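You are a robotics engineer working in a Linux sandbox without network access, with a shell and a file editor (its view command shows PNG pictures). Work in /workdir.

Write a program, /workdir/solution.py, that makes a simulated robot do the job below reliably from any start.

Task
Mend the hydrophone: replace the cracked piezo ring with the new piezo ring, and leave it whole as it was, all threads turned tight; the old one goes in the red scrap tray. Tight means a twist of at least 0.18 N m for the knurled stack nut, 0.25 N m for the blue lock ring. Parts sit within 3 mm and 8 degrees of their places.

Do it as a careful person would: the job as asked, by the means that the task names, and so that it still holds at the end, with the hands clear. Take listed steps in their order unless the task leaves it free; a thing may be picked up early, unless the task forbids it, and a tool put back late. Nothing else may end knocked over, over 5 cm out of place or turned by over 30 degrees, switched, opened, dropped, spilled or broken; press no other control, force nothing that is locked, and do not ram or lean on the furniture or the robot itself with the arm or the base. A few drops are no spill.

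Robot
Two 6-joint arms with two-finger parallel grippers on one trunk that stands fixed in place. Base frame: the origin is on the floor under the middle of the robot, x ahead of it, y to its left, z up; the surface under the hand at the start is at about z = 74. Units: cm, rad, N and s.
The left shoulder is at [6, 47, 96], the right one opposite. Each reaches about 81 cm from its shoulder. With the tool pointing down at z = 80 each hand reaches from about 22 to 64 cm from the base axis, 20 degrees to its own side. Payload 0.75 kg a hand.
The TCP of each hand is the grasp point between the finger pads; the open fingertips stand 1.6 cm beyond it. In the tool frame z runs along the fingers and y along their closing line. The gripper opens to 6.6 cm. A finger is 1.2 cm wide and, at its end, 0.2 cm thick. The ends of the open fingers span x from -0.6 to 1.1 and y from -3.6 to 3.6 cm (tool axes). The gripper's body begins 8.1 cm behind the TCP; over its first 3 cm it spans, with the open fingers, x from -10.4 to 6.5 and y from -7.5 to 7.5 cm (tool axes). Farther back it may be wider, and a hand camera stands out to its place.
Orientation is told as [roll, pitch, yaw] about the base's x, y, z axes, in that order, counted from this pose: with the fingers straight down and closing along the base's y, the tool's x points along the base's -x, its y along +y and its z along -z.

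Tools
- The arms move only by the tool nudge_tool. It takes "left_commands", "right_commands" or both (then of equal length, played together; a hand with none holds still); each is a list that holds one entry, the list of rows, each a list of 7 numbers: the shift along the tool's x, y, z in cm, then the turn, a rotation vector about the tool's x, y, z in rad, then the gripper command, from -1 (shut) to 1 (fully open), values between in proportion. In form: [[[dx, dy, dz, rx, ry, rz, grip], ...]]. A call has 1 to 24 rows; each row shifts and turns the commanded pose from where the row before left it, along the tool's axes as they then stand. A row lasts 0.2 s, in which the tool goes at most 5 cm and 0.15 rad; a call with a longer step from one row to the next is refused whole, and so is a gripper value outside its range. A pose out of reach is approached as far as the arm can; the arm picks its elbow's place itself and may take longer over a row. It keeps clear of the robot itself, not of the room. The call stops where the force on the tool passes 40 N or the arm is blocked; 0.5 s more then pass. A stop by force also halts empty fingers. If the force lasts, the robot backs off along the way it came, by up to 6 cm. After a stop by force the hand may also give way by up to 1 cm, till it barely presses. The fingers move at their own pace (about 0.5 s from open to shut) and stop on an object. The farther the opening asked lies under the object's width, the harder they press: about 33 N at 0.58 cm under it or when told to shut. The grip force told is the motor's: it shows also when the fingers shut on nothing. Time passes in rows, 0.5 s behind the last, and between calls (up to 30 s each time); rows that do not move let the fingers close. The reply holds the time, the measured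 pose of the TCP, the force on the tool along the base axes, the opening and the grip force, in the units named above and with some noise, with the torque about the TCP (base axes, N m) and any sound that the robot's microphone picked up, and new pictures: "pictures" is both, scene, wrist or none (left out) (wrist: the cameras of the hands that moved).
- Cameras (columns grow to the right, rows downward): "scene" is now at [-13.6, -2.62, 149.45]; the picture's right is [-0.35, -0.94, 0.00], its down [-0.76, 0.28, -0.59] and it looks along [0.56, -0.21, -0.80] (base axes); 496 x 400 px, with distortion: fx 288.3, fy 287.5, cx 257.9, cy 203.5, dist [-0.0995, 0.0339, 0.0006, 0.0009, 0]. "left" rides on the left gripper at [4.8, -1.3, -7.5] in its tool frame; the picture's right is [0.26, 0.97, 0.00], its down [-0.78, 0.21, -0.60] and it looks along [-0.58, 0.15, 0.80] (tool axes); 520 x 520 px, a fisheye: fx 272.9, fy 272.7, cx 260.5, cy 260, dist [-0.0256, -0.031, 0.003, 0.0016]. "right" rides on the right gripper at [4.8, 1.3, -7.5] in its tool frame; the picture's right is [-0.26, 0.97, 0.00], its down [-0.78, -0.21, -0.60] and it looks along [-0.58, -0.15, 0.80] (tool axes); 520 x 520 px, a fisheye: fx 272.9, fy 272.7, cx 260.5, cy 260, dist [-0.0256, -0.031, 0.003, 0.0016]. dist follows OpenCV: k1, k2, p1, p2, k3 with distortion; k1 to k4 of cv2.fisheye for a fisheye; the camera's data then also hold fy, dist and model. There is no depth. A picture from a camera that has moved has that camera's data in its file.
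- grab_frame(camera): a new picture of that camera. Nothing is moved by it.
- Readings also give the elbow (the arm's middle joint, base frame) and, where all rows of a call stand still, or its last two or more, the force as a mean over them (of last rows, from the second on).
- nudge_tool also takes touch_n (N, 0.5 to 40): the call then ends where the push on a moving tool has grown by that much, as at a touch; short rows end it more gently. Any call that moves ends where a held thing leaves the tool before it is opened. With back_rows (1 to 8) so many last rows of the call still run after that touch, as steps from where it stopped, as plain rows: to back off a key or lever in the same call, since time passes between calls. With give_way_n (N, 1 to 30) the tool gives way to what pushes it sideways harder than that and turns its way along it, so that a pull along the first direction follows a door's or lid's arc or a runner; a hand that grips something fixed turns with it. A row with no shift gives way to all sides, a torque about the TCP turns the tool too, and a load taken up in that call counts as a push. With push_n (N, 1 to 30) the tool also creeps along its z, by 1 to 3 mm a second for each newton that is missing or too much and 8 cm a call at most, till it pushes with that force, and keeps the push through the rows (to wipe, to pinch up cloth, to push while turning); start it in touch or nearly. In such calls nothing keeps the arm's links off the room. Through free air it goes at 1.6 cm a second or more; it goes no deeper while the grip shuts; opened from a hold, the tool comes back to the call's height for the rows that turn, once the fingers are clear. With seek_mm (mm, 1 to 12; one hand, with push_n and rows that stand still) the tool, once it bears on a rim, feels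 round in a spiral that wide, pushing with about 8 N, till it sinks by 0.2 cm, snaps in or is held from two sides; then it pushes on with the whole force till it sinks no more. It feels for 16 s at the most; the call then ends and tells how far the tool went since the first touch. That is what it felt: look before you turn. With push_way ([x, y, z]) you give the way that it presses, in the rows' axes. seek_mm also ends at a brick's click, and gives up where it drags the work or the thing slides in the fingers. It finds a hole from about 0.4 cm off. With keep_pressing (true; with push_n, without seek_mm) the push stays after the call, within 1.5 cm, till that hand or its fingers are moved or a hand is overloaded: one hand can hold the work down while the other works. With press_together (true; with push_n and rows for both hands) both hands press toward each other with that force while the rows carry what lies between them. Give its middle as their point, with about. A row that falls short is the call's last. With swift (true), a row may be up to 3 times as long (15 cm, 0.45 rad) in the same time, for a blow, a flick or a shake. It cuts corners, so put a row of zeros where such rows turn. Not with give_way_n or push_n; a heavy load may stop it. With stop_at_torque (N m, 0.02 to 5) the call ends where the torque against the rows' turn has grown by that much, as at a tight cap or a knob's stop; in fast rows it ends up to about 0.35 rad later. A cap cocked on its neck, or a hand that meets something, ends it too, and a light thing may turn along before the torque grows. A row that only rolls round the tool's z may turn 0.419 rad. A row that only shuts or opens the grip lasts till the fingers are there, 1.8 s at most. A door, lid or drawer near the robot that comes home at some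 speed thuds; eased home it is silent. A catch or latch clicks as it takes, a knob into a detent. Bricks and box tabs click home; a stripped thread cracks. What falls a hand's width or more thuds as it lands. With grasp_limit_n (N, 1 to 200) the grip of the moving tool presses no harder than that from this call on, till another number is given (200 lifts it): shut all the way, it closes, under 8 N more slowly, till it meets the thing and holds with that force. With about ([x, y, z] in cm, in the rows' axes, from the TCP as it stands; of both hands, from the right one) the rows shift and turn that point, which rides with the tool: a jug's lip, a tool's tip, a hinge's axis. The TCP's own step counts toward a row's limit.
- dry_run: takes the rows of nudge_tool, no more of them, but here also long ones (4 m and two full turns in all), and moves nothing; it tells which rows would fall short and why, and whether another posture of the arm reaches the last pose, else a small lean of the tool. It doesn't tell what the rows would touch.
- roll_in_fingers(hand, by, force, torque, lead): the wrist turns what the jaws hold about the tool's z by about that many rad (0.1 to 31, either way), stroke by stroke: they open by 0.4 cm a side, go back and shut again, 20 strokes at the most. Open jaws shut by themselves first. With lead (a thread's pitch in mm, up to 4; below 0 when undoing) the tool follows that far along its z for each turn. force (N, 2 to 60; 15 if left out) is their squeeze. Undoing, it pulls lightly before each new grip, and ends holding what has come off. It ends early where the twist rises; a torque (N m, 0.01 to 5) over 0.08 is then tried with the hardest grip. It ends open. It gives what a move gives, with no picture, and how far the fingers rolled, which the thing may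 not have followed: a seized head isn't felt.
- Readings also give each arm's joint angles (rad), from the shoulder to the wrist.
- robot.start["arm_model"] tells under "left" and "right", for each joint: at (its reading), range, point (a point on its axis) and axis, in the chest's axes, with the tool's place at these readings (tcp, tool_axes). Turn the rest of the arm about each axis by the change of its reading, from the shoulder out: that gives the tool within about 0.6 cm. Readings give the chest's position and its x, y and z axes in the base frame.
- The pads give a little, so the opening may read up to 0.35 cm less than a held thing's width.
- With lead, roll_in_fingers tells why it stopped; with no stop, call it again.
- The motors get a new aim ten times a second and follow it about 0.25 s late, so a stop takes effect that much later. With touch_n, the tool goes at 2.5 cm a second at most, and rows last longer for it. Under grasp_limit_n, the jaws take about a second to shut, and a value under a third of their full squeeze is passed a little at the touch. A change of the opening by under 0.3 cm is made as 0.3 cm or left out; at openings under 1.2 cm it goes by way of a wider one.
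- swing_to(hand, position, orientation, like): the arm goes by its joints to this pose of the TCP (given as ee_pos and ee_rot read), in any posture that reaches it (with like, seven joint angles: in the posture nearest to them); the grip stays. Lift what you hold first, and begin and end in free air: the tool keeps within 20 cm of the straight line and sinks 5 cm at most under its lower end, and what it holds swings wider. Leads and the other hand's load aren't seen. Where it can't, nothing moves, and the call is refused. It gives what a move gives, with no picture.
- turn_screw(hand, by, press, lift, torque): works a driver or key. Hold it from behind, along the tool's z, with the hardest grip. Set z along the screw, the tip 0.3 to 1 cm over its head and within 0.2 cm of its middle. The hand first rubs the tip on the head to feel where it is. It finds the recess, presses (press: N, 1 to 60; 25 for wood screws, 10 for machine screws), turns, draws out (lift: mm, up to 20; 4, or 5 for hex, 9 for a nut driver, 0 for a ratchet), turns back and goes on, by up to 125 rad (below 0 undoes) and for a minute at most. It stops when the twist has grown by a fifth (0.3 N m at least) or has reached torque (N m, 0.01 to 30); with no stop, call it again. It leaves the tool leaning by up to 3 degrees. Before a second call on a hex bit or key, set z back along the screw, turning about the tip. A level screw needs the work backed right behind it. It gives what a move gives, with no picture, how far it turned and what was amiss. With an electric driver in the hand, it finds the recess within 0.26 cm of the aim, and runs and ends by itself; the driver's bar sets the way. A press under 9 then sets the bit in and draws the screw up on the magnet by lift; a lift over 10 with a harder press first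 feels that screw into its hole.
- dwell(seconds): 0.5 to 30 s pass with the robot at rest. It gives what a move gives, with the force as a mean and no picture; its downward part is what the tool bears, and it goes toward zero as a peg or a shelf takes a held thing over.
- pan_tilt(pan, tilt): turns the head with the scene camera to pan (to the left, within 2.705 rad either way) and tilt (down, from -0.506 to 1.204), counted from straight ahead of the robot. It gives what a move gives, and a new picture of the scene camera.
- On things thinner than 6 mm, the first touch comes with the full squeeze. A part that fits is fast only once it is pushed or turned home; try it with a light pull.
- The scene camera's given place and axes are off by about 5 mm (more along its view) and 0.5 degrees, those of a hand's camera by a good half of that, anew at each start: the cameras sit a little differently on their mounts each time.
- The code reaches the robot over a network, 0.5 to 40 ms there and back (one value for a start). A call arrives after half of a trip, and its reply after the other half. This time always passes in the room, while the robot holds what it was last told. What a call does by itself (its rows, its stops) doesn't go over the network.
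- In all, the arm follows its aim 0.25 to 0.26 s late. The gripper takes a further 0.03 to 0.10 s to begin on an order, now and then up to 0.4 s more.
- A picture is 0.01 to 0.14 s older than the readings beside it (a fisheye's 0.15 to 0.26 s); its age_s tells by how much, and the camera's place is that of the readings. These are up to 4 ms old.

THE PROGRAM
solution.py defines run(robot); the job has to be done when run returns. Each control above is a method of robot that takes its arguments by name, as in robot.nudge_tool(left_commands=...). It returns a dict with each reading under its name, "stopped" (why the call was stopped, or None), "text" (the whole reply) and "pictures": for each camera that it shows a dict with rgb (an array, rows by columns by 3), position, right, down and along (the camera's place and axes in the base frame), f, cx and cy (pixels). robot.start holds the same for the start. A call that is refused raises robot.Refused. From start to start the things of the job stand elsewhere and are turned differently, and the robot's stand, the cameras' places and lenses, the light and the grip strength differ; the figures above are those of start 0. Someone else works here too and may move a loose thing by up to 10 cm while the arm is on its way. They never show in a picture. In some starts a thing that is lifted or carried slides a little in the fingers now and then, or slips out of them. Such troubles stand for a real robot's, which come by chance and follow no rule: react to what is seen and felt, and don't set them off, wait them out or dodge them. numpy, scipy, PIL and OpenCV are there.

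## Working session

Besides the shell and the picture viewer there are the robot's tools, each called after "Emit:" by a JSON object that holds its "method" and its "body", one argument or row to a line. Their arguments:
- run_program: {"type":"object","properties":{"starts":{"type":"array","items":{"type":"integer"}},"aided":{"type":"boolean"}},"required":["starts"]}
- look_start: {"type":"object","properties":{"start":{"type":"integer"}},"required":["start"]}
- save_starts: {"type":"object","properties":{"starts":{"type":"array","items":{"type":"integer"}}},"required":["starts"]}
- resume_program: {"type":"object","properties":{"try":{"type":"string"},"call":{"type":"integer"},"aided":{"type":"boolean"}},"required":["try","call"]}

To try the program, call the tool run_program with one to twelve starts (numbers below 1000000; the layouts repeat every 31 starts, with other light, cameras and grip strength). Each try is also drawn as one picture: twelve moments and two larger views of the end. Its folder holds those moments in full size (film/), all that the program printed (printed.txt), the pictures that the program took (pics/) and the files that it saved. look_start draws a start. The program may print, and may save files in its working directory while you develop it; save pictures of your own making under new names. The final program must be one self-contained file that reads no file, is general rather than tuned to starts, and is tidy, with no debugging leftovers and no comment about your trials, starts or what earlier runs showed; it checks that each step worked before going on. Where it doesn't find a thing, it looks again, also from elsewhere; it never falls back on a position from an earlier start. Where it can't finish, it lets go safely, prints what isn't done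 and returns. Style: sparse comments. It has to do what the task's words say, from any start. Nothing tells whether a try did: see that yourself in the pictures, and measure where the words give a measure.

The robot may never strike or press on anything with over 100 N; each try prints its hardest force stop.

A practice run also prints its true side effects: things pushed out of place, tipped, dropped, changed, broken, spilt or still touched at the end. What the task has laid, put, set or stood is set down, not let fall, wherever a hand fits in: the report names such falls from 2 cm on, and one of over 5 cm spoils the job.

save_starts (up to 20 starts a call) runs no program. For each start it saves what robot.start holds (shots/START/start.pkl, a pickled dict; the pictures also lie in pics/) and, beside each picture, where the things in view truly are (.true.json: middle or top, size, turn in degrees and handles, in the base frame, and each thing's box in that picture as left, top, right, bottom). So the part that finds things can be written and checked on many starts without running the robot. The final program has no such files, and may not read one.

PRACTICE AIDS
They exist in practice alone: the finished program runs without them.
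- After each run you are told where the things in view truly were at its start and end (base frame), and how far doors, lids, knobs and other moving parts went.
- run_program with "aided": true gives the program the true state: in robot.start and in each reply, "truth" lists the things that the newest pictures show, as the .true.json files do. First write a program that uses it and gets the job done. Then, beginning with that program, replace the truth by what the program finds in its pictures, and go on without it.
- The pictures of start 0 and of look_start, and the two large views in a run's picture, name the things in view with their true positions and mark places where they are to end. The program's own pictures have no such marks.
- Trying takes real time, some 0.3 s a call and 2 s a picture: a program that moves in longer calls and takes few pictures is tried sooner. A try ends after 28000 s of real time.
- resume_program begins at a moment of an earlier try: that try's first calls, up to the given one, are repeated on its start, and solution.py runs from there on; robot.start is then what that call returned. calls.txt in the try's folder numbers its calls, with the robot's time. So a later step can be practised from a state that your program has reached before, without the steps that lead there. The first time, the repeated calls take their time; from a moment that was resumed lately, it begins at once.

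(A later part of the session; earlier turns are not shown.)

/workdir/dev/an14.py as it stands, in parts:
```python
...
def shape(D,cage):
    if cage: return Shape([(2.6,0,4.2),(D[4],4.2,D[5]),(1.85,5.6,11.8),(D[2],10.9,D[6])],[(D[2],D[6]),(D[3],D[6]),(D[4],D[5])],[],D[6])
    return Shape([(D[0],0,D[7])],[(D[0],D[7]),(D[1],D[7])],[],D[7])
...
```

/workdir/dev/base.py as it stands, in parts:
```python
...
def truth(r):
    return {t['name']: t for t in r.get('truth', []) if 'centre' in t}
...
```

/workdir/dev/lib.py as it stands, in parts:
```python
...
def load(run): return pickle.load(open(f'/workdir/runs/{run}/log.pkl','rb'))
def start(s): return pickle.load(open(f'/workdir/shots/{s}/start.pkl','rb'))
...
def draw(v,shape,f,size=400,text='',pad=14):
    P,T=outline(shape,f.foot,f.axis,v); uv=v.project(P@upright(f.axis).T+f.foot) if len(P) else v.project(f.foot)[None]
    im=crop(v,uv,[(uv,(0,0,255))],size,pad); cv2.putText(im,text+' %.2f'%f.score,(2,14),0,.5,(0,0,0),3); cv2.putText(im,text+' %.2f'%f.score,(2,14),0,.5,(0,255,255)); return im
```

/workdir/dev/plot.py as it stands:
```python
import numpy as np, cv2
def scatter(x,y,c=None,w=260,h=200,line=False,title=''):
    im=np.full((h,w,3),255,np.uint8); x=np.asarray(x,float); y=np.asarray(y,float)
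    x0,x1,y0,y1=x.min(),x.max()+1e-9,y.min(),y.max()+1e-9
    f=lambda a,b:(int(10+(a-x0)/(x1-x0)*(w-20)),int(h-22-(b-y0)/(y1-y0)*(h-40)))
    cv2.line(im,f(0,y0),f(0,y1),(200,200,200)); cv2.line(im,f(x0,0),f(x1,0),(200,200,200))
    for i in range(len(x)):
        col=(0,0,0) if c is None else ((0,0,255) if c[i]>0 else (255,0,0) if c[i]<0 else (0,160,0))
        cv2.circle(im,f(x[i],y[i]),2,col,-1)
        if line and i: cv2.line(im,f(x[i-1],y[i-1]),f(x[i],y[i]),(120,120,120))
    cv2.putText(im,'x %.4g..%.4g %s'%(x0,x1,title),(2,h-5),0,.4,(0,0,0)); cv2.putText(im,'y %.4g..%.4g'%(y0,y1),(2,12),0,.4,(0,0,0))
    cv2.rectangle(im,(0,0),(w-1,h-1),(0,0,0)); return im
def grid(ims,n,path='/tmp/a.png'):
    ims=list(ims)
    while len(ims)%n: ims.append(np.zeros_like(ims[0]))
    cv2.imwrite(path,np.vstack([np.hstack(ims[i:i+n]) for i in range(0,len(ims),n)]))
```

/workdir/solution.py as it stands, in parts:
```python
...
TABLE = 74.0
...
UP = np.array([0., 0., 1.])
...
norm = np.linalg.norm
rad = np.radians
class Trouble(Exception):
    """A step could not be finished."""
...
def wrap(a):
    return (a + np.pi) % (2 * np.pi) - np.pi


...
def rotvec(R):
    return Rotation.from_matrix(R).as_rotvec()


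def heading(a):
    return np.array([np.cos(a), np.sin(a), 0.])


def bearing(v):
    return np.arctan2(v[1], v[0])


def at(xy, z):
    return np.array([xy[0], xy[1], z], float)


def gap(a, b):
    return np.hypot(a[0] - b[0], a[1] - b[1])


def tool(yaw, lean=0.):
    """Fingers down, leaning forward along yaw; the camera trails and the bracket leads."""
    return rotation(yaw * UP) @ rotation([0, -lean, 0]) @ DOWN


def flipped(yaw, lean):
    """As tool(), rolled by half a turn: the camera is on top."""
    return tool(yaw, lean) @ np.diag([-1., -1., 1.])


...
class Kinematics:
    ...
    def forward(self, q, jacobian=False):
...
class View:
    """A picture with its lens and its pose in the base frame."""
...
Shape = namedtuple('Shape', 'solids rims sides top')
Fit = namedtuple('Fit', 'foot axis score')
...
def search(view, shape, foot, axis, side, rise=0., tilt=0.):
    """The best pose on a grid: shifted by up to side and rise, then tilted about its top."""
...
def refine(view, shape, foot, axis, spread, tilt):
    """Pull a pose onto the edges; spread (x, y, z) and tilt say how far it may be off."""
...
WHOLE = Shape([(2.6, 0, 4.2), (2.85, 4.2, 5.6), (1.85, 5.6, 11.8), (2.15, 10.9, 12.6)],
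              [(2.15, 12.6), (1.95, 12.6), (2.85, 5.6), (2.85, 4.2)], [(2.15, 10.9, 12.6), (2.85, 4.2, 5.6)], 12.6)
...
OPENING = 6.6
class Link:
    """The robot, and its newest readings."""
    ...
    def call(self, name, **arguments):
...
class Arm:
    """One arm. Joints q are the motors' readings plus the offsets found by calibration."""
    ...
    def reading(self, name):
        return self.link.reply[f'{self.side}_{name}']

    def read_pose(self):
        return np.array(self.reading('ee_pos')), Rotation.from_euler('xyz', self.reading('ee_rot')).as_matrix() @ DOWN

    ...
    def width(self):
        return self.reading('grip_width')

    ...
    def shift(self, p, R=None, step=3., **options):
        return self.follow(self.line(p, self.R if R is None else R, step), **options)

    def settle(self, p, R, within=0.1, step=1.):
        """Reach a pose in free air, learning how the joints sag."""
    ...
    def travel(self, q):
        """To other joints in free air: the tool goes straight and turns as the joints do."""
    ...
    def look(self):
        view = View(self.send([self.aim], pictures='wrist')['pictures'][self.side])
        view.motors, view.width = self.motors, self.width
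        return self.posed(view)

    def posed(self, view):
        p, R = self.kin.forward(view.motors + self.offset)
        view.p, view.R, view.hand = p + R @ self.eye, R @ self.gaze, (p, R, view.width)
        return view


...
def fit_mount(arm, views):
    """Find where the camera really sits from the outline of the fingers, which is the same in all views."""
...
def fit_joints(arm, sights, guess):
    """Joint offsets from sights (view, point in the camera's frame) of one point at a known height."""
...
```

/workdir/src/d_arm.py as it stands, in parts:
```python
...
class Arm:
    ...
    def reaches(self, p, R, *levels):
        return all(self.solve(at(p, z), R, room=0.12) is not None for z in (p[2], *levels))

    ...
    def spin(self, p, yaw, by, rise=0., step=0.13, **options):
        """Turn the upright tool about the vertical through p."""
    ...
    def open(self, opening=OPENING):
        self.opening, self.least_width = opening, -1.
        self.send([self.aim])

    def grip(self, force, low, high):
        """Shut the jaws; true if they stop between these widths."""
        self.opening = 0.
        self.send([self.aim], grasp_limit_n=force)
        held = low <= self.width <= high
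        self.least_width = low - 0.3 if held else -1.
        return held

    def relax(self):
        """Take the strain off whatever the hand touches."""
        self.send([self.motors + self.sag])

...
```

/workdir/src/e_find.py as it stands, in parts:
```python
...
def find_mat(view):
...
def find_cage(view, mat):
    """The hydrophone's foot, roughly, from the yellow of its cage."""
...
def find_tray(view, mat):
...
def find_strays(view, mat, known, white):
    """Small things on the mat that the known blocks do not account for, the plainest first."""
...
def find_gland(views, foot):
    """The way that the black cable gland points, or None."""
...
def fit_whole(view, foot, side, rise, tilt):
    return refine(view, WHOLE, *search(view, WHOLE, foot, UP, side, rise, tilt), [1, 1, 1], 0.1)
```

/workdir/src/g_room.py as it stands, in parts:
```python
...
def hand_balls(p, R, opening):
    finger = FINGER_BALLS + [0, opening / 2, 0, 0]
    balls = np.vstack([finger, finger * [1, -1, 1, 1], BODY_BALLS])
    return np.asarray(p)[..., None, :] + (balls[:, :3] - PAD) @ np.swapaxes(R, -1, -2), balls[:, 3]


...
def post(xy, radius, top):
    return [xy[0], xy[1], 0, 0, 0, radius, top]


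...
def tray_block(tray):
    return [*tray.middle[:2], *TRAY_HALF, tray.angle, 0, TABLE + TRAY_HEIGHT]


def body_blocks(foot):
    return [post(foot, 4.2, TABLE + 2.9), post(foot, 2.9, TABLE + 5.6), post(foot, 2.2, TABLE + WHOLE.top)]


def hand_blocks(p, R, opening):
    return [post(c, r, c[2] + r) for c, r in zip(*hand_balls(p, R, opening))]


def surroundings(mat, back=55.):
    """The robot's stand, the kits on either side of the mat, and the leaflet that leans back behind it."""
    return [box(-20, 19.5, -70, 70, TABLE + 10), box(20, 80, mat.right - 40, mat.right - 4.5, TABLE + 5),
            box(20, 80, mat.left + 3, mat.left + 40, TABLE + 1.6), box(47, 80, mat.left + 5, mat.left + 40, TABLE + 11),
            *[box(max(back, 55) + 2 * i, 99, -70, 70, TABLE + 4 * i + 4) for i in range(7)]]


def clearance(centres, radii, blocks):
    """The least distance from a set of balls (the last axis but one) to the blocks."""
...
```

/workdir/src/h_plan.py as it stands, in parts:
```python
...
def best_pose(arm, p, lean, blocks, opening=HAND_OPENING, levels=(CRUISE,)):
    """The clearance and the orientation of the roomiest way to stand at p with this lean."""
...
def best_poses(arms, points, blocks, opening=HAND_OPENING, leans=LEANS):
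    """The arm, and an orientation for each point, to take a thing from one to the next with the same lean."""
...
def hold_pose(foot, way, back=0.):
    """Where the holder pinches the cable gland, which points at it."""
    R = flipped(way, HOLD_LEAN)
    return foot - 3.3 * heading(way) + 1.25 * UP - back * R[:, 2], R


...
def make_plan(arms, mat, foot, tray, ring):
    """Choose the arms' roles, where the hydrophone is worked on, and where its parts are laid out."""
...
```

View /tmp/a.png

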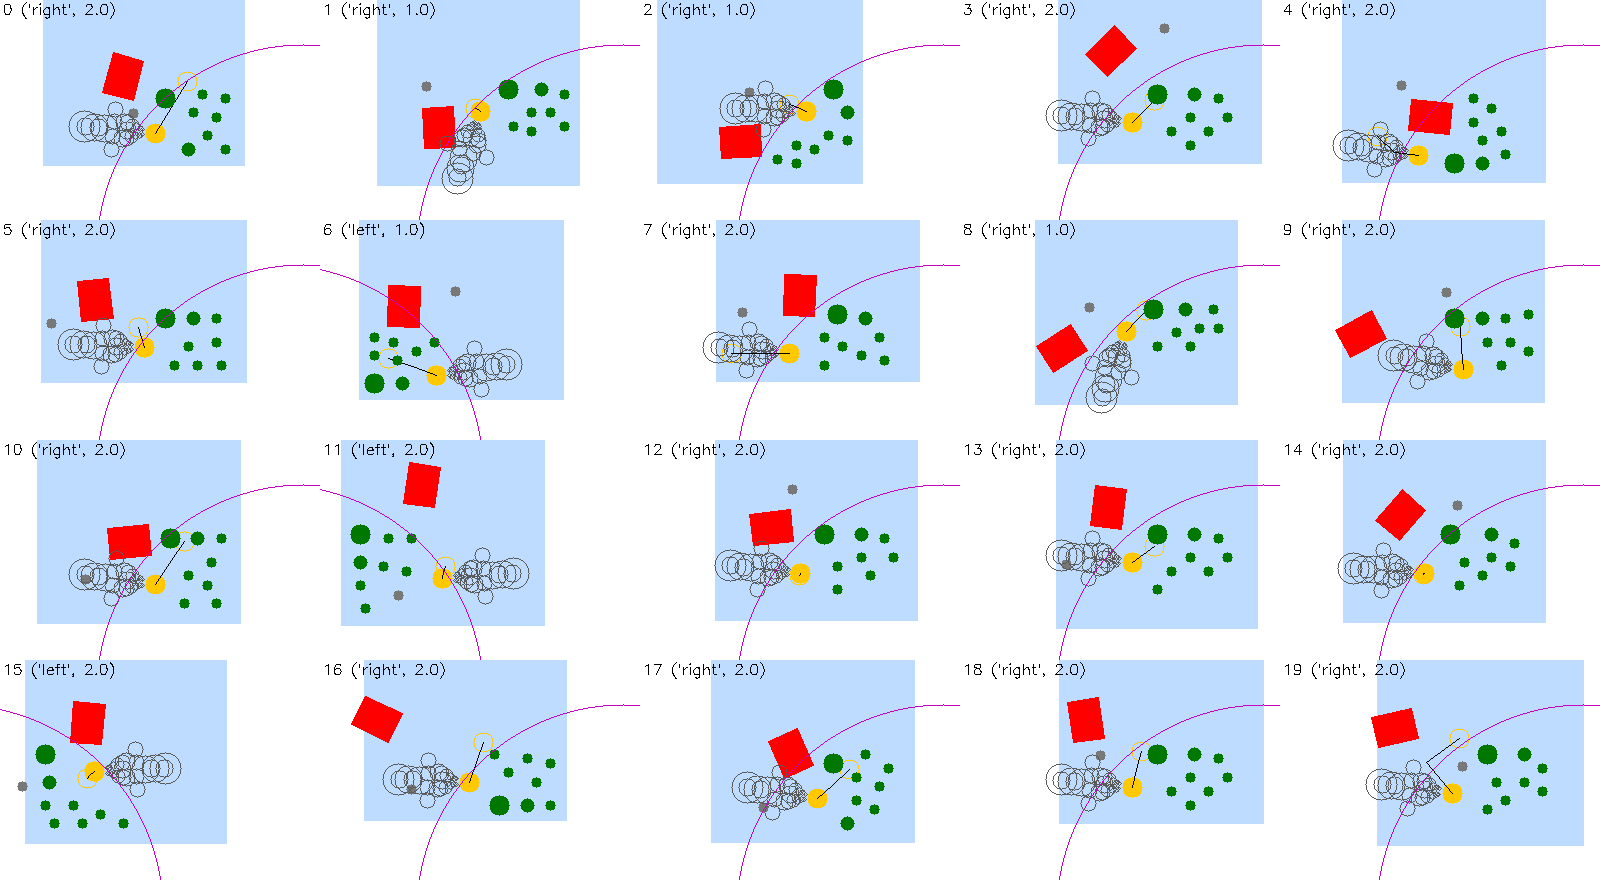

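```bash
cd /workdir; cat > src/i_part.py <<'E'


STUD_TOP = 10.9
BLUE_GRIP = 4.6
CAP = Shape([(1.85, 0, 7)], [(1.85, 0), (1.8, 6.8)], [(1.85, 0, 6.6)], 7.)
CAGE = Shape([(2.117, 6.1, 7.8)], [(2.117, 7.8), (1.898, 7.8)], [(2.117, 6.1, 7.8)], 7.8)


def disc(radius, height):
    return Shape([(radius, 0, height)], [(radius, height), (radius, 0), (0.31, height)], [(radius, 0, height)], height)


class Part:
    """Its seat is its height on the hydrophone; the fingertips take it at depth under its top and read width."""

    def __init__(self, name, shape, seat, depth, width, force=20):
        self.name, self.shape, self.seat, self.depth, self.width, self.force = name, shape, seat, depth, width, force
        self.height = shape.top
        self.foot = self.spot = self.hang = None

    def block(self):
        return post(self.foot, 2.9 if self.shape is CAGE else self.shape.solids[0][0], TABLE + self.height)


def piezo(name, seat):
    return Part(name, disc(1.418, 1.4), seat, 0.95, 2.7)


def hydrophone():
    """What sits on the body, from the bottom up. The blue lock ring comes off with the cage."""
    return [piezo('lower piezo ring', 5.5), Part('brass electrode', disc(1.41, 0.8), 6.9, 0.5, 2.7),
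            piezo('upper piezo ring', 7.7), Part('green insulator', disc(1.41, 1.), 9.1, 0.65, 2.7),
            Part('stack nut', disc(1.27, 0.9), 10.1, 0.55, 2.45, 200), Part('black cap', CAP, 4.8, 2., 3.55, 200),
            Part('yellow cage', CAGE, 4.8, 1.3, 4.15, 200)]


def sight(view, shape, foot, side, rise=0.4, tilt=0.02):
    """Where the view shows a shape that stands near foot, or None."""
    fit = refine(view, shape, *search(view, shape, foot, UP, side, rise), [0.5, 0.5, 0.3], tilt)
    return fit if fit.score > 0.4 else None
E
cat > src/j_job.py <<'E'


# Looks at the cage for calibration: height over it, turn of the hand, distance in front of it.
FIRST_LOOKS = [(7, 0, 0), (7, 1.2, 0), (13, 0.5, 4), (9, -0.5, 3), (6, -1.2, 0)]
ROUND_LOOKS = [(4.5, -2.7, 0), (4.5, -1.35, 0), (11, -0.4, 3), (4.5, 0, 0), (4.5, 1.35, 0), (4.5, 2.7, 0)]
# The same for the holder: height, turn, distance, lean.
SIDE_LOOKS = [(8, 0, 9, 0.55), (4, 0.3, 7, 0.7), (4, -0.3, 7, 0.6), (6, 0.1, 12, 0.9), (3, 0, 6, 0.77)]


class Job:
    def __init__(self, robot):
        self.link = Link(robot)
        self.arms = [Arm(self.link, side) for side in ('left', 'right')]
        self.stack, self.new = hydrophone(), piezo('new piezo ring', None)
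        self.lying = []
        self.scene_error = np.zeros(3)
        self.mat = self.tray = self.foot = self.plan = self.worker = self.holder = self.way = None
        self.holding = False

    # Getting about

    def blocks(self, back=0., but=None):
        blocks = surroundings(self.mat, back) + body_blocks(self.foot) + [tray_block(self.tray)] * (but is not self.tray)
        if self.holding:
            blocks += hand_blocks(*hold_pose(self.foot, self.way), 1.2)
        return blocks + [part.block() for part in self.lying if part is not but]

    def rise(self, arm, level=CRUISE):
        if arm.p[2] < level - 0.7:
            arm.shift(at(arm.p, level))

    def go(self, arm, p, R, level=CRUISE):
        """Up, over everything and down again, unless the hand is as good as there."""
        if gap(arm.p, p) > 4 or norm(rotvec(arm.R.T @ R)) > 0.3:
            self.rise(arm, level)
            arm.travel(at(p, max(level, p[2])), R)
        if norm(arm.p - p) > 0.8:
            arm.shift(p, R)

    def go_home(self, arm):
        self.go(arm, at((30, 40 * np.sign(arm.kin.shoulder[1])), TABLE + 28), tool(0))

    # Looking

    def scene(self):
        for arm in self.arms:
            if not (self.holding and arm is self.holder):
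                self.go_home(arm)
        view = View(self.link.call('pan_tilt', pan=0., tilt=0.93)['pictures']['scene'])
        view.p = view.p - self.scene_error
        return view

    def survey(self):
        view = self.scene()
        self.mat = find_mat(view)
        foot = fit_whole(view, find_cage(view, self.mat), 3.5, 0, 0).foot
        if self.foot is not None:
            self.scene_error += at(foot - self.foot, 0)
            view.p -= at(foot - self.foot, 0)
            self.mat = find_mat(view)
        else:
            self.foot = at(foot, TABLE)
        self.tray = find_tray(view, self.mat)
        self.new.foot = find_strays(view, self.mat, body_blocks(self.foot) + [tray_block(self.tray)], True)[0]
        self.lying = [self.new]

    def calibrate(self, arm, poses):
        """Look at the cage from these poses and fit the arm to what it saw; gives the hydrophone's foot."""
        views, arm.opening = [], OPENING
        for p, R in poses:
            self.go(arm, p, R)
            views.append(arm.look())
        if not arm.sights:
            fit_mount(arm, views)
        arm.sights.append([])
        foot = None
        for _ in range(2):
            fits = []
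            for view in map(arm.posed, views):
                guess = find_cage(view, self.mat) if foot is None else foot
                if guess is not None:
                    fits.append((view, fit_whole(view, guess, *((3, 1.2, 0.14) if foot is None else (0.8, 0.4, 0.04)))))
            arm.sights[-1] = [(view.motors, (fit.foot + WHOLE.top * fit.axis - view.p) @ view.R)
                              for view, fit in fits if fit.score > 0.45]
            foot, misses = fit_joints(arm)
        return foot, [arm.posed(view) for view in views]

    def looks_from_above(self, arm, looks):
        poses, facing = [], arm.facing(self.foot)
        for height, turn, distance in looks:
            p, R = self.foot + (WHOLE.top + height) * UP - distance * heading(facing + turn), tool(facing + turn)
            poses += [(p - back * heading(facing), R) for back in range(20)
                      if arm.reaches(p - back * heading(facing), R)][:1]
        return poses

    def looks_from_the_side(self, arm):
        poses = [(self.foot + (WHOLE.top + height) * UP - distance * heading(self.way + turn),
                  flipped(self.way + turn, lean)) for height, turn, distance, lean in SIDE_LOOKS]
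        return [(p, R) for p, R in poses if arm.reaches(p, R) and clearance(*hand_balls(p, R, OPENING), self.blocks()) > 2]

    # Setting up

    def choose_station(self):
        self.survey()
        while True:
            self.plan = make_plan(self.arms, self.mat, self.foot, self.tray, self.new.foot)
            self.worker, self.holder, self.way = self.plan.worker, self.plan.holder, self.plan.heading
            if self.worker.sights:
                break
            self.foot = self.calibrate(self.worker, self.looks_from_above(self.worker, FIRST_LOOKS))[0]
            self.survey()
        self.origin = self.foot
        for part, spot in zip([*self.stack[::-1], self.new], self.plan.spots):
            part.spot = spot

    def take_body(self, R):
        """Take the whole hydrophone by its lock ring."""
        arm = self.worker
        arm.opening = OPENING
        self.go(arm, self.foot + (WHOLE.top + 3.5) * UP, R)
        fit = fit_whole(arm.look(), self.foot, 1.5, 0.4, 0.03)
        top = fit.foot + WHOLE.top * fit.axis
        self.foot = at(top, TABLE)
        p = top - (WHOLE.top - BLUE_GRIP) * UP + 0.3 * R[:, 2] * [1, 1, 0]
        arm.settle(p + 2 * UP, R, 0.2, 2.)
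        arm.settle(p, R, 0.2, free=False)
        if not arm.grip(200, 5.3, 5.9):
            raise Trouble('the hydrophone could not be gripped')
        return p - self.foot

    def let_body_go(self, hold):
        self.foot = at(self.worker.p - hold, TABLE)
        self.worker.relax()
        self.worker.open()
        self.rise(self.worker)

    def drag(self, route):
        arm, blocks = self.worker, surroundings(self.mat, max(p[0] for p in route) + 5)
        points = [at(p, TABLE + BLUE_GRIP) for p in route]
        choices = [tool(arm.facing(route[1]) + swing, lean) for lean in LEANS for swing in rad([0, 20, -20, 40, -40])]
        R = next((R for R in choices if clearance(*hand_balls(points, R, OPENING), blocks).min() > 0.5
                  and all(arm.reaches(p, R, CRUISE + 1.5) for p in points)), None)
        if R is None:
            raise Trouble('the hydrophone is out of reach')
        hold = self.take_body(R)
        for p in route[1:]:
            arm.shift(p + hold, R, 0.6)
        self.let_body_go(hold)

    def swivel(self, by):
        yaw = self.worker.facing(self.foot) - by / 2
        hold = self.take_body(tool(yaw))
        self.worker.spin(self.foot + hold, yaw, by, step=0.1)
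        self.let_body_go(hold)

    def bring_to_station(self):
        if gap(self.foot, self.plan.station) > 0.7:
            self.drag(self.plan.route)
        arm = self.worker
        self.foot, views = self.calibrate(arm, self.looks_from_above(arm, ROUND_LOOKS))
        gland = self.first_gland = find_gland(views, self.foot)
        for _ in range(3):
            if abs(wrap(self.way + np.pi - gland)) < 0.09:
                break
            self.swivel(wrap(self.way + np.pi - gland))
            self.go(arm, self.foot + (WHOLE.top + 3) * UP - 2 * heading(self.way), tool(self.way))
            view = arm.look()
            fit = fit_whole(view, self.foot, 1., 0.2, 0.02)
            self.foot = at(fit.foot + WHOLE.top * fit.axis, TABLE)
            gland = find_gland([view], self.foot)
        self.way = wrap(gland + np.pi)
        self.go_home(arm)
        self.holder_foot = self.calibrate(self.holder, self.looks_from_the_side(self.holder))[0]

    def hold(self):
        arm, foot, way = self.holder, self.holder_foot, self.way
        self.go_home(self.worker)
        for _ in range(3):
            arm.opening = 3.3
            self.go(arm, *hold_pose(foot, way, 4.5))
            arm.settle(*hold_pose(foot, way, 4.5), 0.3)
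            view = arm.look()
            seen = find_gland([view], foot)
            arm.settle(*hold_pose(foot, way, 2), 0.2)
            arm.settle(*hold_pose(foot, way), 0.25, free=False)
            if arm.grip(200, 0.9, 1.7):
                arm.relax()
                self.holding = True
                return
            arm.open(3.3)
            arm.shift(*hold_pose(foot, way, 4.5))
        raise Trouble('the cable gland could not be gripped')

    def unhold(self):
        arm = self.holder
        self.go_home(self.worker)
        arm.relax()
        arm.open(3.3)
        arm.shift(arm.p - 4.5 * arm.R[:, 2], step=1.5)
        self.holding = False
        self.go_home(arm)

    # Loose parts

    def grasp(self, arm, part, R):
        """Shut the fingers on a part that has just been seen."""
        p = part.foot + (part.height - part.depth) * UP + 0.4 * R[:, 2] * [1, 1, 0]
        arm.settle(p + (part.depth + 0.7) * UP, R, 0.15, 2.)
        arm.settle(p, R, 0.13, free=False)
        if not arm.grip(part.force, part.width - 0.3, part.width + 0.3):
            arm.open(part.width + 1.7)
            return False
        part.hang = (part.foot - arm.p) @ arm.R * [1, 0, 1]
        return True

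    def pick(self, arm, part, R):
        arm.opening = part.width + 1.7
        for side in (2.2, 1.):
            self.go(arm, part.foot + (part.height + 3.5) * UP, R)
            fit = sight(arm.look(), part.shape, part.foot, side, 0.8)
            if not fit:
                return False
            off, part.foot = norm(fit.foot - part.foot), fit.foot
            if off < 1.2:
                break
        if not self.grasp(arm, part, R):
            return False
        self.lying.remove(part)
        return True

    def lay(self, arm, part, spot, R):
        p, level = spot - R @ part.hang, max(CRUISE, TABLE + WHOLE.top + 1 - part.hang @ R[2])
        self.go(arm, p + 1.5 * UP, R, level)
        arm.settle(p + 1.2 * UP, R, 0.25)
        arm.shift(p - 0.25 * UP, R, 0.4)
        part.foot = at(arm.p + arm.R @ part.hang, spot[2])
        arm.open(part.width + 1.6)
        self.lying.append(part)
        self.rise(arm)

    def move(self, part, spot):
        points = [part.foot + 0.45 * UP, spot + 0.45 * UP]
        arm, poses = best_poses([self.worker, self.holder], points, self.blocks(part.foot[0] + 3, part))
        for other in self.arms:
            if other is not arm:
                self.go_home(other)
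        if not self.pick(arm, part, poses[0]):
            raise Trouble('not picked')
        self.lay(arm, part, spot, poses[1])

    def park(self, part):
        p = part.spot + (part.height - part.depth) * UP
        R = best_pose(self.worker, p, 0., self.blocks(), part.width + 1.7)[1]
        self.lay(self.worker, part, part.spot, R)

    # On the hydrophone

    def strokes(self, level, pitch, by, window, widths):
        """Turn what sits at this level on the stud, stroke by stroke, with the hand's yaw inside the window."""
        arm, (first, last) = self.worker, window[::int(np.sign(by))]
        rise = pitch * (last - first) / (2 * np.pi)
        for _ in range(int(np.ceil(by / (last - first)))):
            p, yaw = self.foot + level * UP, last + wrap(bearing(-arm.R[:, 0]) - (first + last) / 2) - (last - first) / 2
            arm.spin(p, yaw, first - yaw, step=0.145)
            if norm(arm.p - p) > 0.15:
                arm.settle(p, tool(first), 0.15, free=False)
            if not arm.grip(200, *widths):
                raise Trouble('slipped')
            arm.spin(p, first, last - first, rise)
            arm.open(min(OPENING, widths[1] + 1))
            level += rise
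        return level

    def draw_off(self, part, most):
        """Pull the gripped part up; false if it holds fast."""
        arm = self.worker
        p, R = at(self.foot, arm.p[2]), tool(bearing(-arm.R[:, 0]))
        for pull in np.arange(0.8, most + 0.01, 0.4):
            arm.shift(p + pull * UP, R, 0.3)
            if arm.p[2] - p[2] > pull - 0.4:
                top = TABLE + (11.8 if part.shape is CAGE else STUD_TOP)
                arm.shift(at(p, max(CRUISE, top + 1.6 + part.hang[2])), R, 0.7)
                return True
        arm.shift(p, R, 0.3)
        arm.open(part.width + 1.7)
        return False

    def take_off(self, part):
        arm, facing = self.worker, self.way + np.pi
        R, clear = tool(facing), max(STUD_TOP, part.seat + part.height)
        arm.opening = part.width + 1.7
        self.go(arm, self.foot + (clear + 2.5) * UP, R)
        fit = sight(arm.look(), part.shape, self.foot + part.seat * UP, 1.)
        if fit and part.shape is not CAP:
            self.foot = at(fit.foot, TABLE)
        part.foot = self.foot + part.seat * UP
        if part.shape is CAGE:
            arm.opening = OPENING
            arm.settle(self.foot + (BLUE_GRIP + 2) * UP, R, 0.15, 2.)
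            arm.settle(self.foot + BLUE_GRIP * UP, R, 0.2, free=False)
            self.strokes(BLUE_GRIP, 0.2, 3.3 * 2 * np.pi, (facing - 0.39, facing + 0.39), (5.3, 5.9))
            arm.shift(self.foot + (clear + 0.7) * UP, R)
        if part.name == 'stack nut':
            level, ahead = part.seat + part.height - part.depth, arm.facing(self.foot)
            arm.settle(self.foot + (level + 1.5) * UP, R, 0.12, 2.)
            arm.settle(self.foot + level * UP, R, 0.15, free=False)
            self.strokes(level, 0.1, 7 * 2 * np.pi, (ahead - 2.5, ahead + 2.5), (2.2, 2.58))
            part.foot = part.foot + 0.67 * UP
            R = tool(ahead + 2.5)
        if not self.grasp(arm, part, R):
            raise Trouble('not gripped')
        if not self.draw_off(part, 3.2 if part.shape is CAP else 0.8):
            raise Trouble('not free')
        self.stack.pop()
        self.park(part)
E
cat > dev/wrap.py <<'E'


import pickle, time, traceback, sys, os, io
np.set_printoptions(precision=2, suppress=True, linewidth=220)
DBG = open('dbg.txt', 'w')
def dbg(*a): print(*a, file=DBG, flush=True)
class Logged:
    def __init__(s, robot, base=0):
        s._r = robot; s.start = robot.start; s.Refused = robot.Refused; s.log = [('start', {}, robot.start)]; s.base = base; s.truth = {}
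    @property
    def n(s): return s.base + len(s.log) - 1
    def __getattr__(s, name):
        f = getattr(s._r, name)
        def g(**kw):
            r = f(**kw); s.log.append((name, kw, r)); s.truth.update(truths(r))
            if r.get('stopped') or r.get('heard'): dbg('   !! #%d' % s.n, r.get('stopped'), r.get('heard'))
            return r
        return g
    def save(s): pickle.dump(s.log, open('log.pkl', 'wb'))
def truths(r): return {t['name'] + ('*' if t['name'] == 'piezo ring' and t['centre'][2] > 78 else ''): t for t in r.get('truth', []) if 'centre' in t}
def tr(r, *keys):
    return '; '.join('%s %s y%d t%d' % (n.split()[-1] if 'piezo' not in n else n[:7], t['centre'], t['yaw'], t['tilt']) for n, t in truths(r).items() if any(k in n for k in keys or ('hydrophone b', 'hydrophone c', 'lock', 'cage', 'nut', 'insul', 'electr', 'piezo r')))
def show(a, tag=''):
    dbg('  ', tag, '#%d' % a.link.robot.n, a.side[0], a.p, 'yaw %.0f' % np.degrees(bearing(-a.R[:, 0])), 'F', a.reading('wrist_force'), 'T', a.reading('ft_torque'), 'w', a.width)
VIEWS = []; FITS = []; JOB = []
def hook(owner, name, after):
    f = owner[name] if isinstance(owner, dict) else getattr(owner, name)
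    def g(*a, **k):
        r = f(*a, **k); after(r, *a, **k); return r
    if isinstance(owner, dict): owner[name] = g
    else: setattr(owner, name, g)
def _fit(r, view, shape, *a):
    FITS.append((view, shape, r, getattr(view, 'n', JOB[0].link.robot.n)))
    dbg('     fit #%d' % FITS[-1][3], 'h%.1f' % shape.top, r.foot, 'tilt', np.degrees(r.axis[:2]).round(1), 's %.2f' % r.score)
def _look(v, a): v.n = a.link.robot.n; v.side = a.side; VIEWS.append(v); v.truth = truths(a.link.reply)
hook(globals(), 'refine', _fit); hook(Arm, 'look', _look)
hook(globals(), 'fit_mount', lambda r, a, v: dbg('   mount %.2f' % r, a.eye))
hook(globals(), 'fit_joints', lambda r, a: dbg('   joints', a.side, r[0], r[1].round(1), np.degrees(a.offset)))
hook(globals(), 'find_gland', lambda r, *a: dbg('   gland', r and round(np.degrees(r)), tr(JOB[0].link.reply, 'body')))
hook(globals(), 'find_tray', lambda r, *a: dbg('   tray', r, tr(JOB[0].link.reply, 'tray')))
hook(globals(), 'find_strays', lambda r, *a: dbg('   strays', *r[:4]))
hook(globals(), 'make_plan', lambda r, *a: dbg('   plan', r.worker.side, r.station, round(np.degrees(r.heading)), r.margin, 'via', r.route[1], 'spots', *[p[:2] for p in r.spots]))
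hook(Arm, 'grip', lambda r, a, *k: show(a, 'grip' if r else 'GRIP FAILED'))
class Pk(pickle.Pickler):
    def persistent_id(s, o):
        if isinstance(o, Link): return 'link'
        for n in ('CAP', 'CAGE'):
            if o is globals()[n]: return n
        if type(o) in (Shape, Mat, Tray, Plan): return (type(o).__name__, *o)
        if type(o) in (Arm, Part, Kinematics, Job): return None
    def reducer_override(s, o):
        if type(o) in (Arm, Part, Kinematics, Job): return (dict, ((('__class', type(o).__name__), ('__dict', o.__dict__)),))
        return NotImplemented
def thaw(o, seen):
    if id(o) in seen: return seen[id(o)]
    if isinstance(o, dict) and '__class' in o:
        x = seen[id(o)] = object.__new__(globals()[o['__class']]); x.__dict__.update({k: thaw(v, seen) for k, v in o['__dict'].items()}); return x
    if type(o) is list: return [thaw(v, seen) for v in o]
    if isinstance(o, Plan): return Plan(*[thaw(v, seen) for v in o])
    return o
def checkpoint(job, name):
    r = job.link.robot; job.t = job.link.reply['t']; job.n = r.n; job.step = name
    Pk(open('ck_%d.pkl' % r.n, 'wb')).dump(job); dbg('== %s done #%d t=%.0f' % (name, r.n, job.t), tr({'truth': list(r.truth.values())}, 'body'))
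def begin(robot):
    if robot.start['t'] == 0:
        JOB.append(Job(Logged(robot))); return JOB[0]
    import glob
    for f in sorted(glob.glob('/workdir/runs/*/ck_*.pkl'), key=os.path.getmtime)[::-1]:
        link = Link(Logged(robot)); u = pickle.Unpickler(open(f, 'rb'))
        u.persistent_load = lambda i: link if i == 'link' else globals()[i] if isinstance(i, str) else globals()[i[0]](*i[1:])
        job = thaw(u.load(), {})
        if abs(job.t - robot.start['t']) < 0.3 and norm(job.arms[1].kin.forward(job.arms[1].solved[1])[0] - job.arms[1].read_pose()[0]) < 0.3:
            link.robot.base = job.n; dbg('resumed', f, job.step); JOB.append(job); return job
    raise Exception('no checkpoint')
def finish(job):
    job.link.robot.save()
    light = lambda v: {k: x for k, x in v.__dict__.items() if k != 'image'}
    pickle.dump(([light(v) for v in VIEWS], [(light(v), tuple(s), tuple(f), n) for v, s, f, n in FITS]), open('views.pkl', 'wb'))
def steps(robot, table):
    job = begin(robot); names = [n for n, _ in table]; t0 = time.time()
    try:
        for name, f in table[names.index(job.step) + 1 if hasattr(job, 'step') else 0:]:
            f(job); checkpoint(job, name)
    except Exception:
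        dbg(traceback.format_exc()); print(traceback.format_exc()[-300:])
    finally:
        finish(job); dbg('real %.0f s' % (time.time() - t0))
E
cat > dev/g1.py <<'E'
def bare(j):
    a = j.worker; R = tool(j.way + np.pi)
    for z, y in ((13.5, 0), (16.5, 0), (13.5, np.pi / 2), (13.5, -np.pi)):
        y = a.facing(j.foot) + wrap(j.way + np.pi + y - a.facing(j.foot))
        if a.reaches(j.foot + z * UP, tool(y)): j.go(a, j.foot + z * UP, tool(y)); a.look()
def run(robot):
    T = [('choose', Job.choose_station), ('station', Job.bring_to_station), ('stage', lambda j: j.move(j.new, j.new.spot)), ('hold', Job.hold)]
    T += [('off%d' % i, lambda j: j.take_off(j.stack[-1])) for i in range(7)] + [('bare', bare)]
    steps(robot, T)
E
cat > dev/mk.sh <<'E'
#!/bin/bash
cd /workdir; if [ -n "$1" ]; then cat src/*.py dev/wrap.py dev/$1.py > solution.py; else cat src/*.py > solution.py; fi; python -c "exec(open('/workdir/solution.py').read().replace(\"open('dbg.txt', 'w')\",'None'))" && wc -l solution.py
E
chmod +x dev/mk.sh; dev/mk.sh g1
```

```text
1289 solution.py
```

Emit:
{"method": "run_program", "body": {
  "starts": [1],
  "aided": true
}}

```text
start 1: the program ran to its end; ended at 154 s after 71 calls; force stops 0; side effects: none; picture: runs/030_start1/film.png
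truly, at the start (base frame, cm): hydrophone body middle [45.4, -7.0, 79.5], turned -87.0 degrees; piezo ring middle [50.5, 6.1, 74.7], turned 87.0 degrees; yellow guard cage middle [44.7, -7.0, 82.7], turned -87.0 degrees; black hydrophone cap middle [44.7, -7.0, 82.3], turned -87.0 degrees; blue lock ring middle [44.7, -7.0, 78.9], turned -87.0 degrees; red scrap tray top [39.5, 2.8, 74.4], turned -177.0 degrees; red scrap tray middle [39.5, 2.8, 75.2], turned -177.0 degrees; yellow jack plug middle [33.1, 26.9, 74.7], turned 177.0 degrees; red jack plug middle [36.8, 26.9, 74.7], turned 177.0 degrees; white jack plug middle [29.4, 26.9, 74.7], turned 177.0 degrees; blue jack plug middle [40.5, 26.9, 74.7], turned 177.0 degrees; green jack plug middle [44.2, 26.9, 74.7], turned 177.0 degrees; microphone foot middle [38.1, -42.9, 76.4], turned -105.0 degrees; microphone foot middle [31.1, -42.9, 76.4], turned -80.0 degrees; microphone foot middle [45.1, -42.9, 76.4], turned -65.0 degrees; hydrophone leaflet middle [71.8, -10.1, 87.3], turned -97.0 degrees
truly, at the end (base frame, cm): hydrophone body middle [42.4, -8.8, 79.5], turned 69.0 degrees; piezo ring middle [50.5, 6.1, 74.7], turned 87.0 degrees; yellow guard cage middle [43.1, -9.0, 82.7], turned 69.0 degrees; black hydrophone cap middle [43.1, -9.0, 82.3], turned 69.0 degrees; blue lock ring middle [43.1, -9.0, 78.9], turned 70.0 degrees; red scrap tray top [39.5, 2.8, 74.4], turned -177.0 degrees; microphone foot middle [31.1, -42.9, 76.4], turned -80.0 degrees; microphone foot middle [38.1, -42.9, 76.4], turned -105.0 degrees; pink piezo washer middle [31.1, -51.1, 74.4], turned -90.0 degrees; white jack plug middle [29.4, 26.9, 74.7], turned 177.0 degrees; yellow jack plug middle [33.1, 26.9, 74.7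], turned 177.0 degrees; pink piezo washer middle [38.1, -51.1, 74.4], turned -90.0 degrees; red jack plug middle [36.8, 26.9, 74.7], turned 177.0 degrees; microphone foot middle [45.1, -42.9, 76.4], turned -65.0 degrees; blue jack plug middle [40.5, 26.9, 74.7], turned 177.0 degrees; green jack plug middle [44.2, 26.9, 74.7], turned 177.0 degrees
)]
                                                                                                ~~~~~~^^^^^^^^^^^^^^^^^^^
  File "solution.py", line 1125, in move
    if not self.pick(arm, part, poses[0]):
                                ~~~~~^^^
TypeError: 'NoneType' object is not subscriptable
```

```bash
cd /workdir; cut -c1-220 runs/030_start1/dbg.txt | grep -v '^ *\(File\|~\|\^\)'; cat > dev/fits.py <<'E'
from lib import *
def loadv(run):
    V,F=pickle.load(open(f'/workdir/runs/{run}/views.pkl','rb'))
    def mk(d):
        v=object.__new__(View); v.__dict__.update(d); v.image=cv2.GaussianBlur(v.rgb.astype(np.float32),(0,0),.7); return v
    return [mk(v) for v in V],[(mk(v),Shape(*s),Fit(*f),n) for v,s,f,n in F]
if __name__=='__main__':
    V,F=loadv(sys.argv[1]); sel=eval(sys.argv[2]) if len(sys.argv)>2 else range(len(F)); size=int(sys.argv[4]) if len(sys.argv)>4 else 260
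    F=[F[i]+(i,) for i in sel if i<len(F)]
    grid([cv2.rotate(draw(v,s,f,size,'%d #%d'%(i,n)),cv2.ROTATE_180) if 0 else draw(v,s,f,size,'%d #%d'%(i,n)) for v,s,f,n,i in F],int(sys.argv[3]) if len(sys.argv)>3 else 6)
E
python dev/fits.py 030_start1 "[0,6,7,8,9,10,11,12,19,20,21,22,23,24,25,26,*range(27,40)]" 8 200
```

```text
     fit #3 h12.6 [42.32 -5.29 74.3 ] tilt [-10.6  -2.5] s 0.62
   tray Tray(middle=array([39.4 ,  3.47, 74.  ]), angle=np.float32(0.055498514)) 
   strays [50.75  7.   74.  ] [ 52.75 -22.75  74.  ] [48.25 -9.5  74.  ] [ 48.5 -27.5  74. ]
   plan right [44.  -8.5 74. ] -20 1.0 via [43.16 -6.9  74.  ] spots [ 49.75 -16.  ] [ 49.75 -24.75] [ 48.5 -31. ] [ 43.5  -22.25] [ 43.5  -27.25] [ 39.75 -17.25] [ 38.5  -22.25] [ 39.75 -31.  ]
   mount 1.00 [ 4.43  1.38 -8.96]
     fit #5 h12.6 [45.77 -6.54 73.59] tilt [-4.2 -2.6] s 0.75
     fit #7 h12.6 [46.19 -5.36 73.9 ] tilt [-6.5 -7.9] s 0.86
     fit #9 h12.6 [46.03 -6.4  72.57] tilt [-4.9 -1.2] s 0.65
     fit #11 h12.6 [46.26 -7.77 72.78] tilt [-4.6  3.4] s 0.66
     fit #13 h12.6 [44.58 -7.16 73.83] tilt [0.6 0.3] s 0.85
   joints right [44.79 -7.75 74.  ] [0.9 0.5 4.6 4.3 0.8] [ 0.   -0.29  0.06 -0.88  0.9   1.13]
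     fit #5 h12.6 [44.77 -8.1  74.16] tilt [-0.1  1.4] s 0.85
     fit #7 h12.6 [45.43 -6.89 74.09] tilt [-2.9 -3.8] s 0.87
     fit #9 h12.6 [44.74 -8.17 74.06] tilt [0.2 1.2] s 0.88
     fit #11 h12.6 [45.77 -7.69 73.23] tilt [-2.9 -0.5] s 0.60
     fit #13 h12.6 [44.64 -8.01 74.14] tilt [0.4 1.3] s 0.85
   joints right [44.47 -7.13 74.  ] [0.7 0.3 0.3 4.1 0.5] [-0.   -0.23 -0.08  0.44  0.42  1.63]
     fit #15 h12.6 [42.33 -5.29 74.23] tilt [-10.4  -2.4] s 0.63
   tray Tray(middle=array([41.5 ,  1.62, 74.  ]), angle=np.float32(0.0)) 
   strays [52.75  5.25 74.  ] [ 50.25 -11.25  74.  ] [ 55.   -24.75  74.  ] [ 50.75 -29.25  74.  ]
   plan right [ 44. -10.  74.] -20 1.0 via [44.23 -8.57 74.  ] spots [ 49.75 -17.25] [ 49.75 -26.  ] [ 49.75 -33.5 ] [ 43.5 -23.5] [ 44.75 -29.75] [ 39.75 -18.5 ] [ 39.75 -27.25] [ 41.  -33.5]
== choose done #15 t=32 body [45.4, -7.0, 79.5] y-87 t0
     fit #17 h12.6 [44.36 -6.97 74.08] tilt [ 0.7 -0.5] s 0.79
   grip #24 r [44.63 -6.98 79.19] yaw 45 F [4.4, 5.9, 2.5] T [-0.09, 0.03, 0.0] w 5.6
     fit #32 h12.6 [ 42.57 -10.31  73.39] tilt [2.9 4.2] s 0.62
     fit #34 h12.6 [ 45.41 -11.08  73.56] tilt [-8.6  7.2] s 0.70
     fit #36 h12.6 [44.78 -9.5  73.01] tilt [-4.6  1.6] s 0.66
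     fit #38 h12.6 [44.58 -8.62 73.31] tilt [-4.2 -2.1] s 0.63
     fit #40 h12.6 [43.62 -9.47 73.64] tilt [-1.2  1.8] s 0.69
     fit #42 h12.6 [42.1  -9.29 74.03] tilt [6.3 0.1] s 0.66
   joints right [43.18 -9.1  74.  ] [3.8 4.2 3.7 4.  2.5 1.2] [-0.02 -0.02 -0.65  1.08  1.15  2.58]
     fit #32 h12.6 [43.02 -9.09 74.25] tilt [ 1.1 -0. ] s 0.81
     fit #34 h12.6 [42.89 -9.14 74.23] tilt [1.6 0.1] s 0.86
     fit #36 h12.6 [43.88 -8.52 73.07] tilt [-2.2 -2.5] s 0.62
     fit #38 h12.6 [42.91 -9.02 74.19] tilt [ 1.5 -0.8] s 0.84
     fit #40 h12.6 [43.07 -9.16 74.25] tilt [ 1.1 -0.1] s 0.84
     fit #42 h12.6 [43.01 -9.11 74.29] tilt [ 1.3 -0. ] s 0.81
   joints right [43.59 -9.35 74.  ] [0.8 0.4 4.4 1.  1.  1. ] [ 0.   -0.25  0.05  0.19  0.26  1.76]
   gland 4 body [44.4, -9.2, 79.5] y-86 t0
     fit #45 h12.6 [43.43 -9.46 74.05] tilt [0.7 0.5] s 0.77
   grip #49 r [43.57 -9.41 78.69] yaw -33 F [1.5, 3.1, 1.2] T [-0.22, 0.22, -0.02] w 5.55
     fit #57 h12.6 [42.87 -9.23 74.04] tilt [0.7 0.4] s 0.84
   gland 160 body [42.4, -8.8, 79.5] y69 t0
   mount 0.85 [ 4.16 -1.28 -8.82]
     fit #61 h12.6 [44.11 -9.17 74.35] tilt [-2.1 -0.3] s 0.84
     fit #63 h12.6 [44.03 -9.34 74.55] tilt [-2.6 -0.1] s 0.82
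     fit #65 h12.6 [43.56 -9.28 73.96] tilt [-1.4 -0.8] s 0.86
     fit #67 h12.6 [43.8  -9.98 74.8 ] tilt [-2.2  0.4] s 0.91
     fit #69 h12.6 [43.62 -9.65 74.35] tilt [-1.9  0. ] s 0.86
   joints left [42.55 -9.76 74.  ] [0.4 0.4 0.5 0.3 0.4] [-0.   -0.36  0.12  2.66 -0.29 -0.98]
     fit #61 h12.6 [42.56 -9.89 73.99] tilt [0.1 0.7] s 0.85
     fit #63 h12.6 [42.63 -9.86 73.96] tilt [-0.2  0.5] s 0.81
     fit #65 h12.6 [42.5  -9.88 73.98] tilt [0.3 0.4] s 0.86
     fit #67 h12.6 [42.58 -9.87 73.96] tilt [0.1 0.5] s 0.92
     fit #69 h12.6 [42.5  -9.92 73.99] tilt [0.2 0.7] s 0.86
   joints left [42.55 -9.76 74.  ] [0.4 0.4 0.5 0.3 0.4] [-0.   -0.37  0.12  2.66 -0.3  -0.99]
== station done #69 t=143 body [42.4, -8.8, 79.5] y69 t0
Traceback (most recent call last):
TypeError: 'NoneType' object is not subscriptable

real 235 s
```

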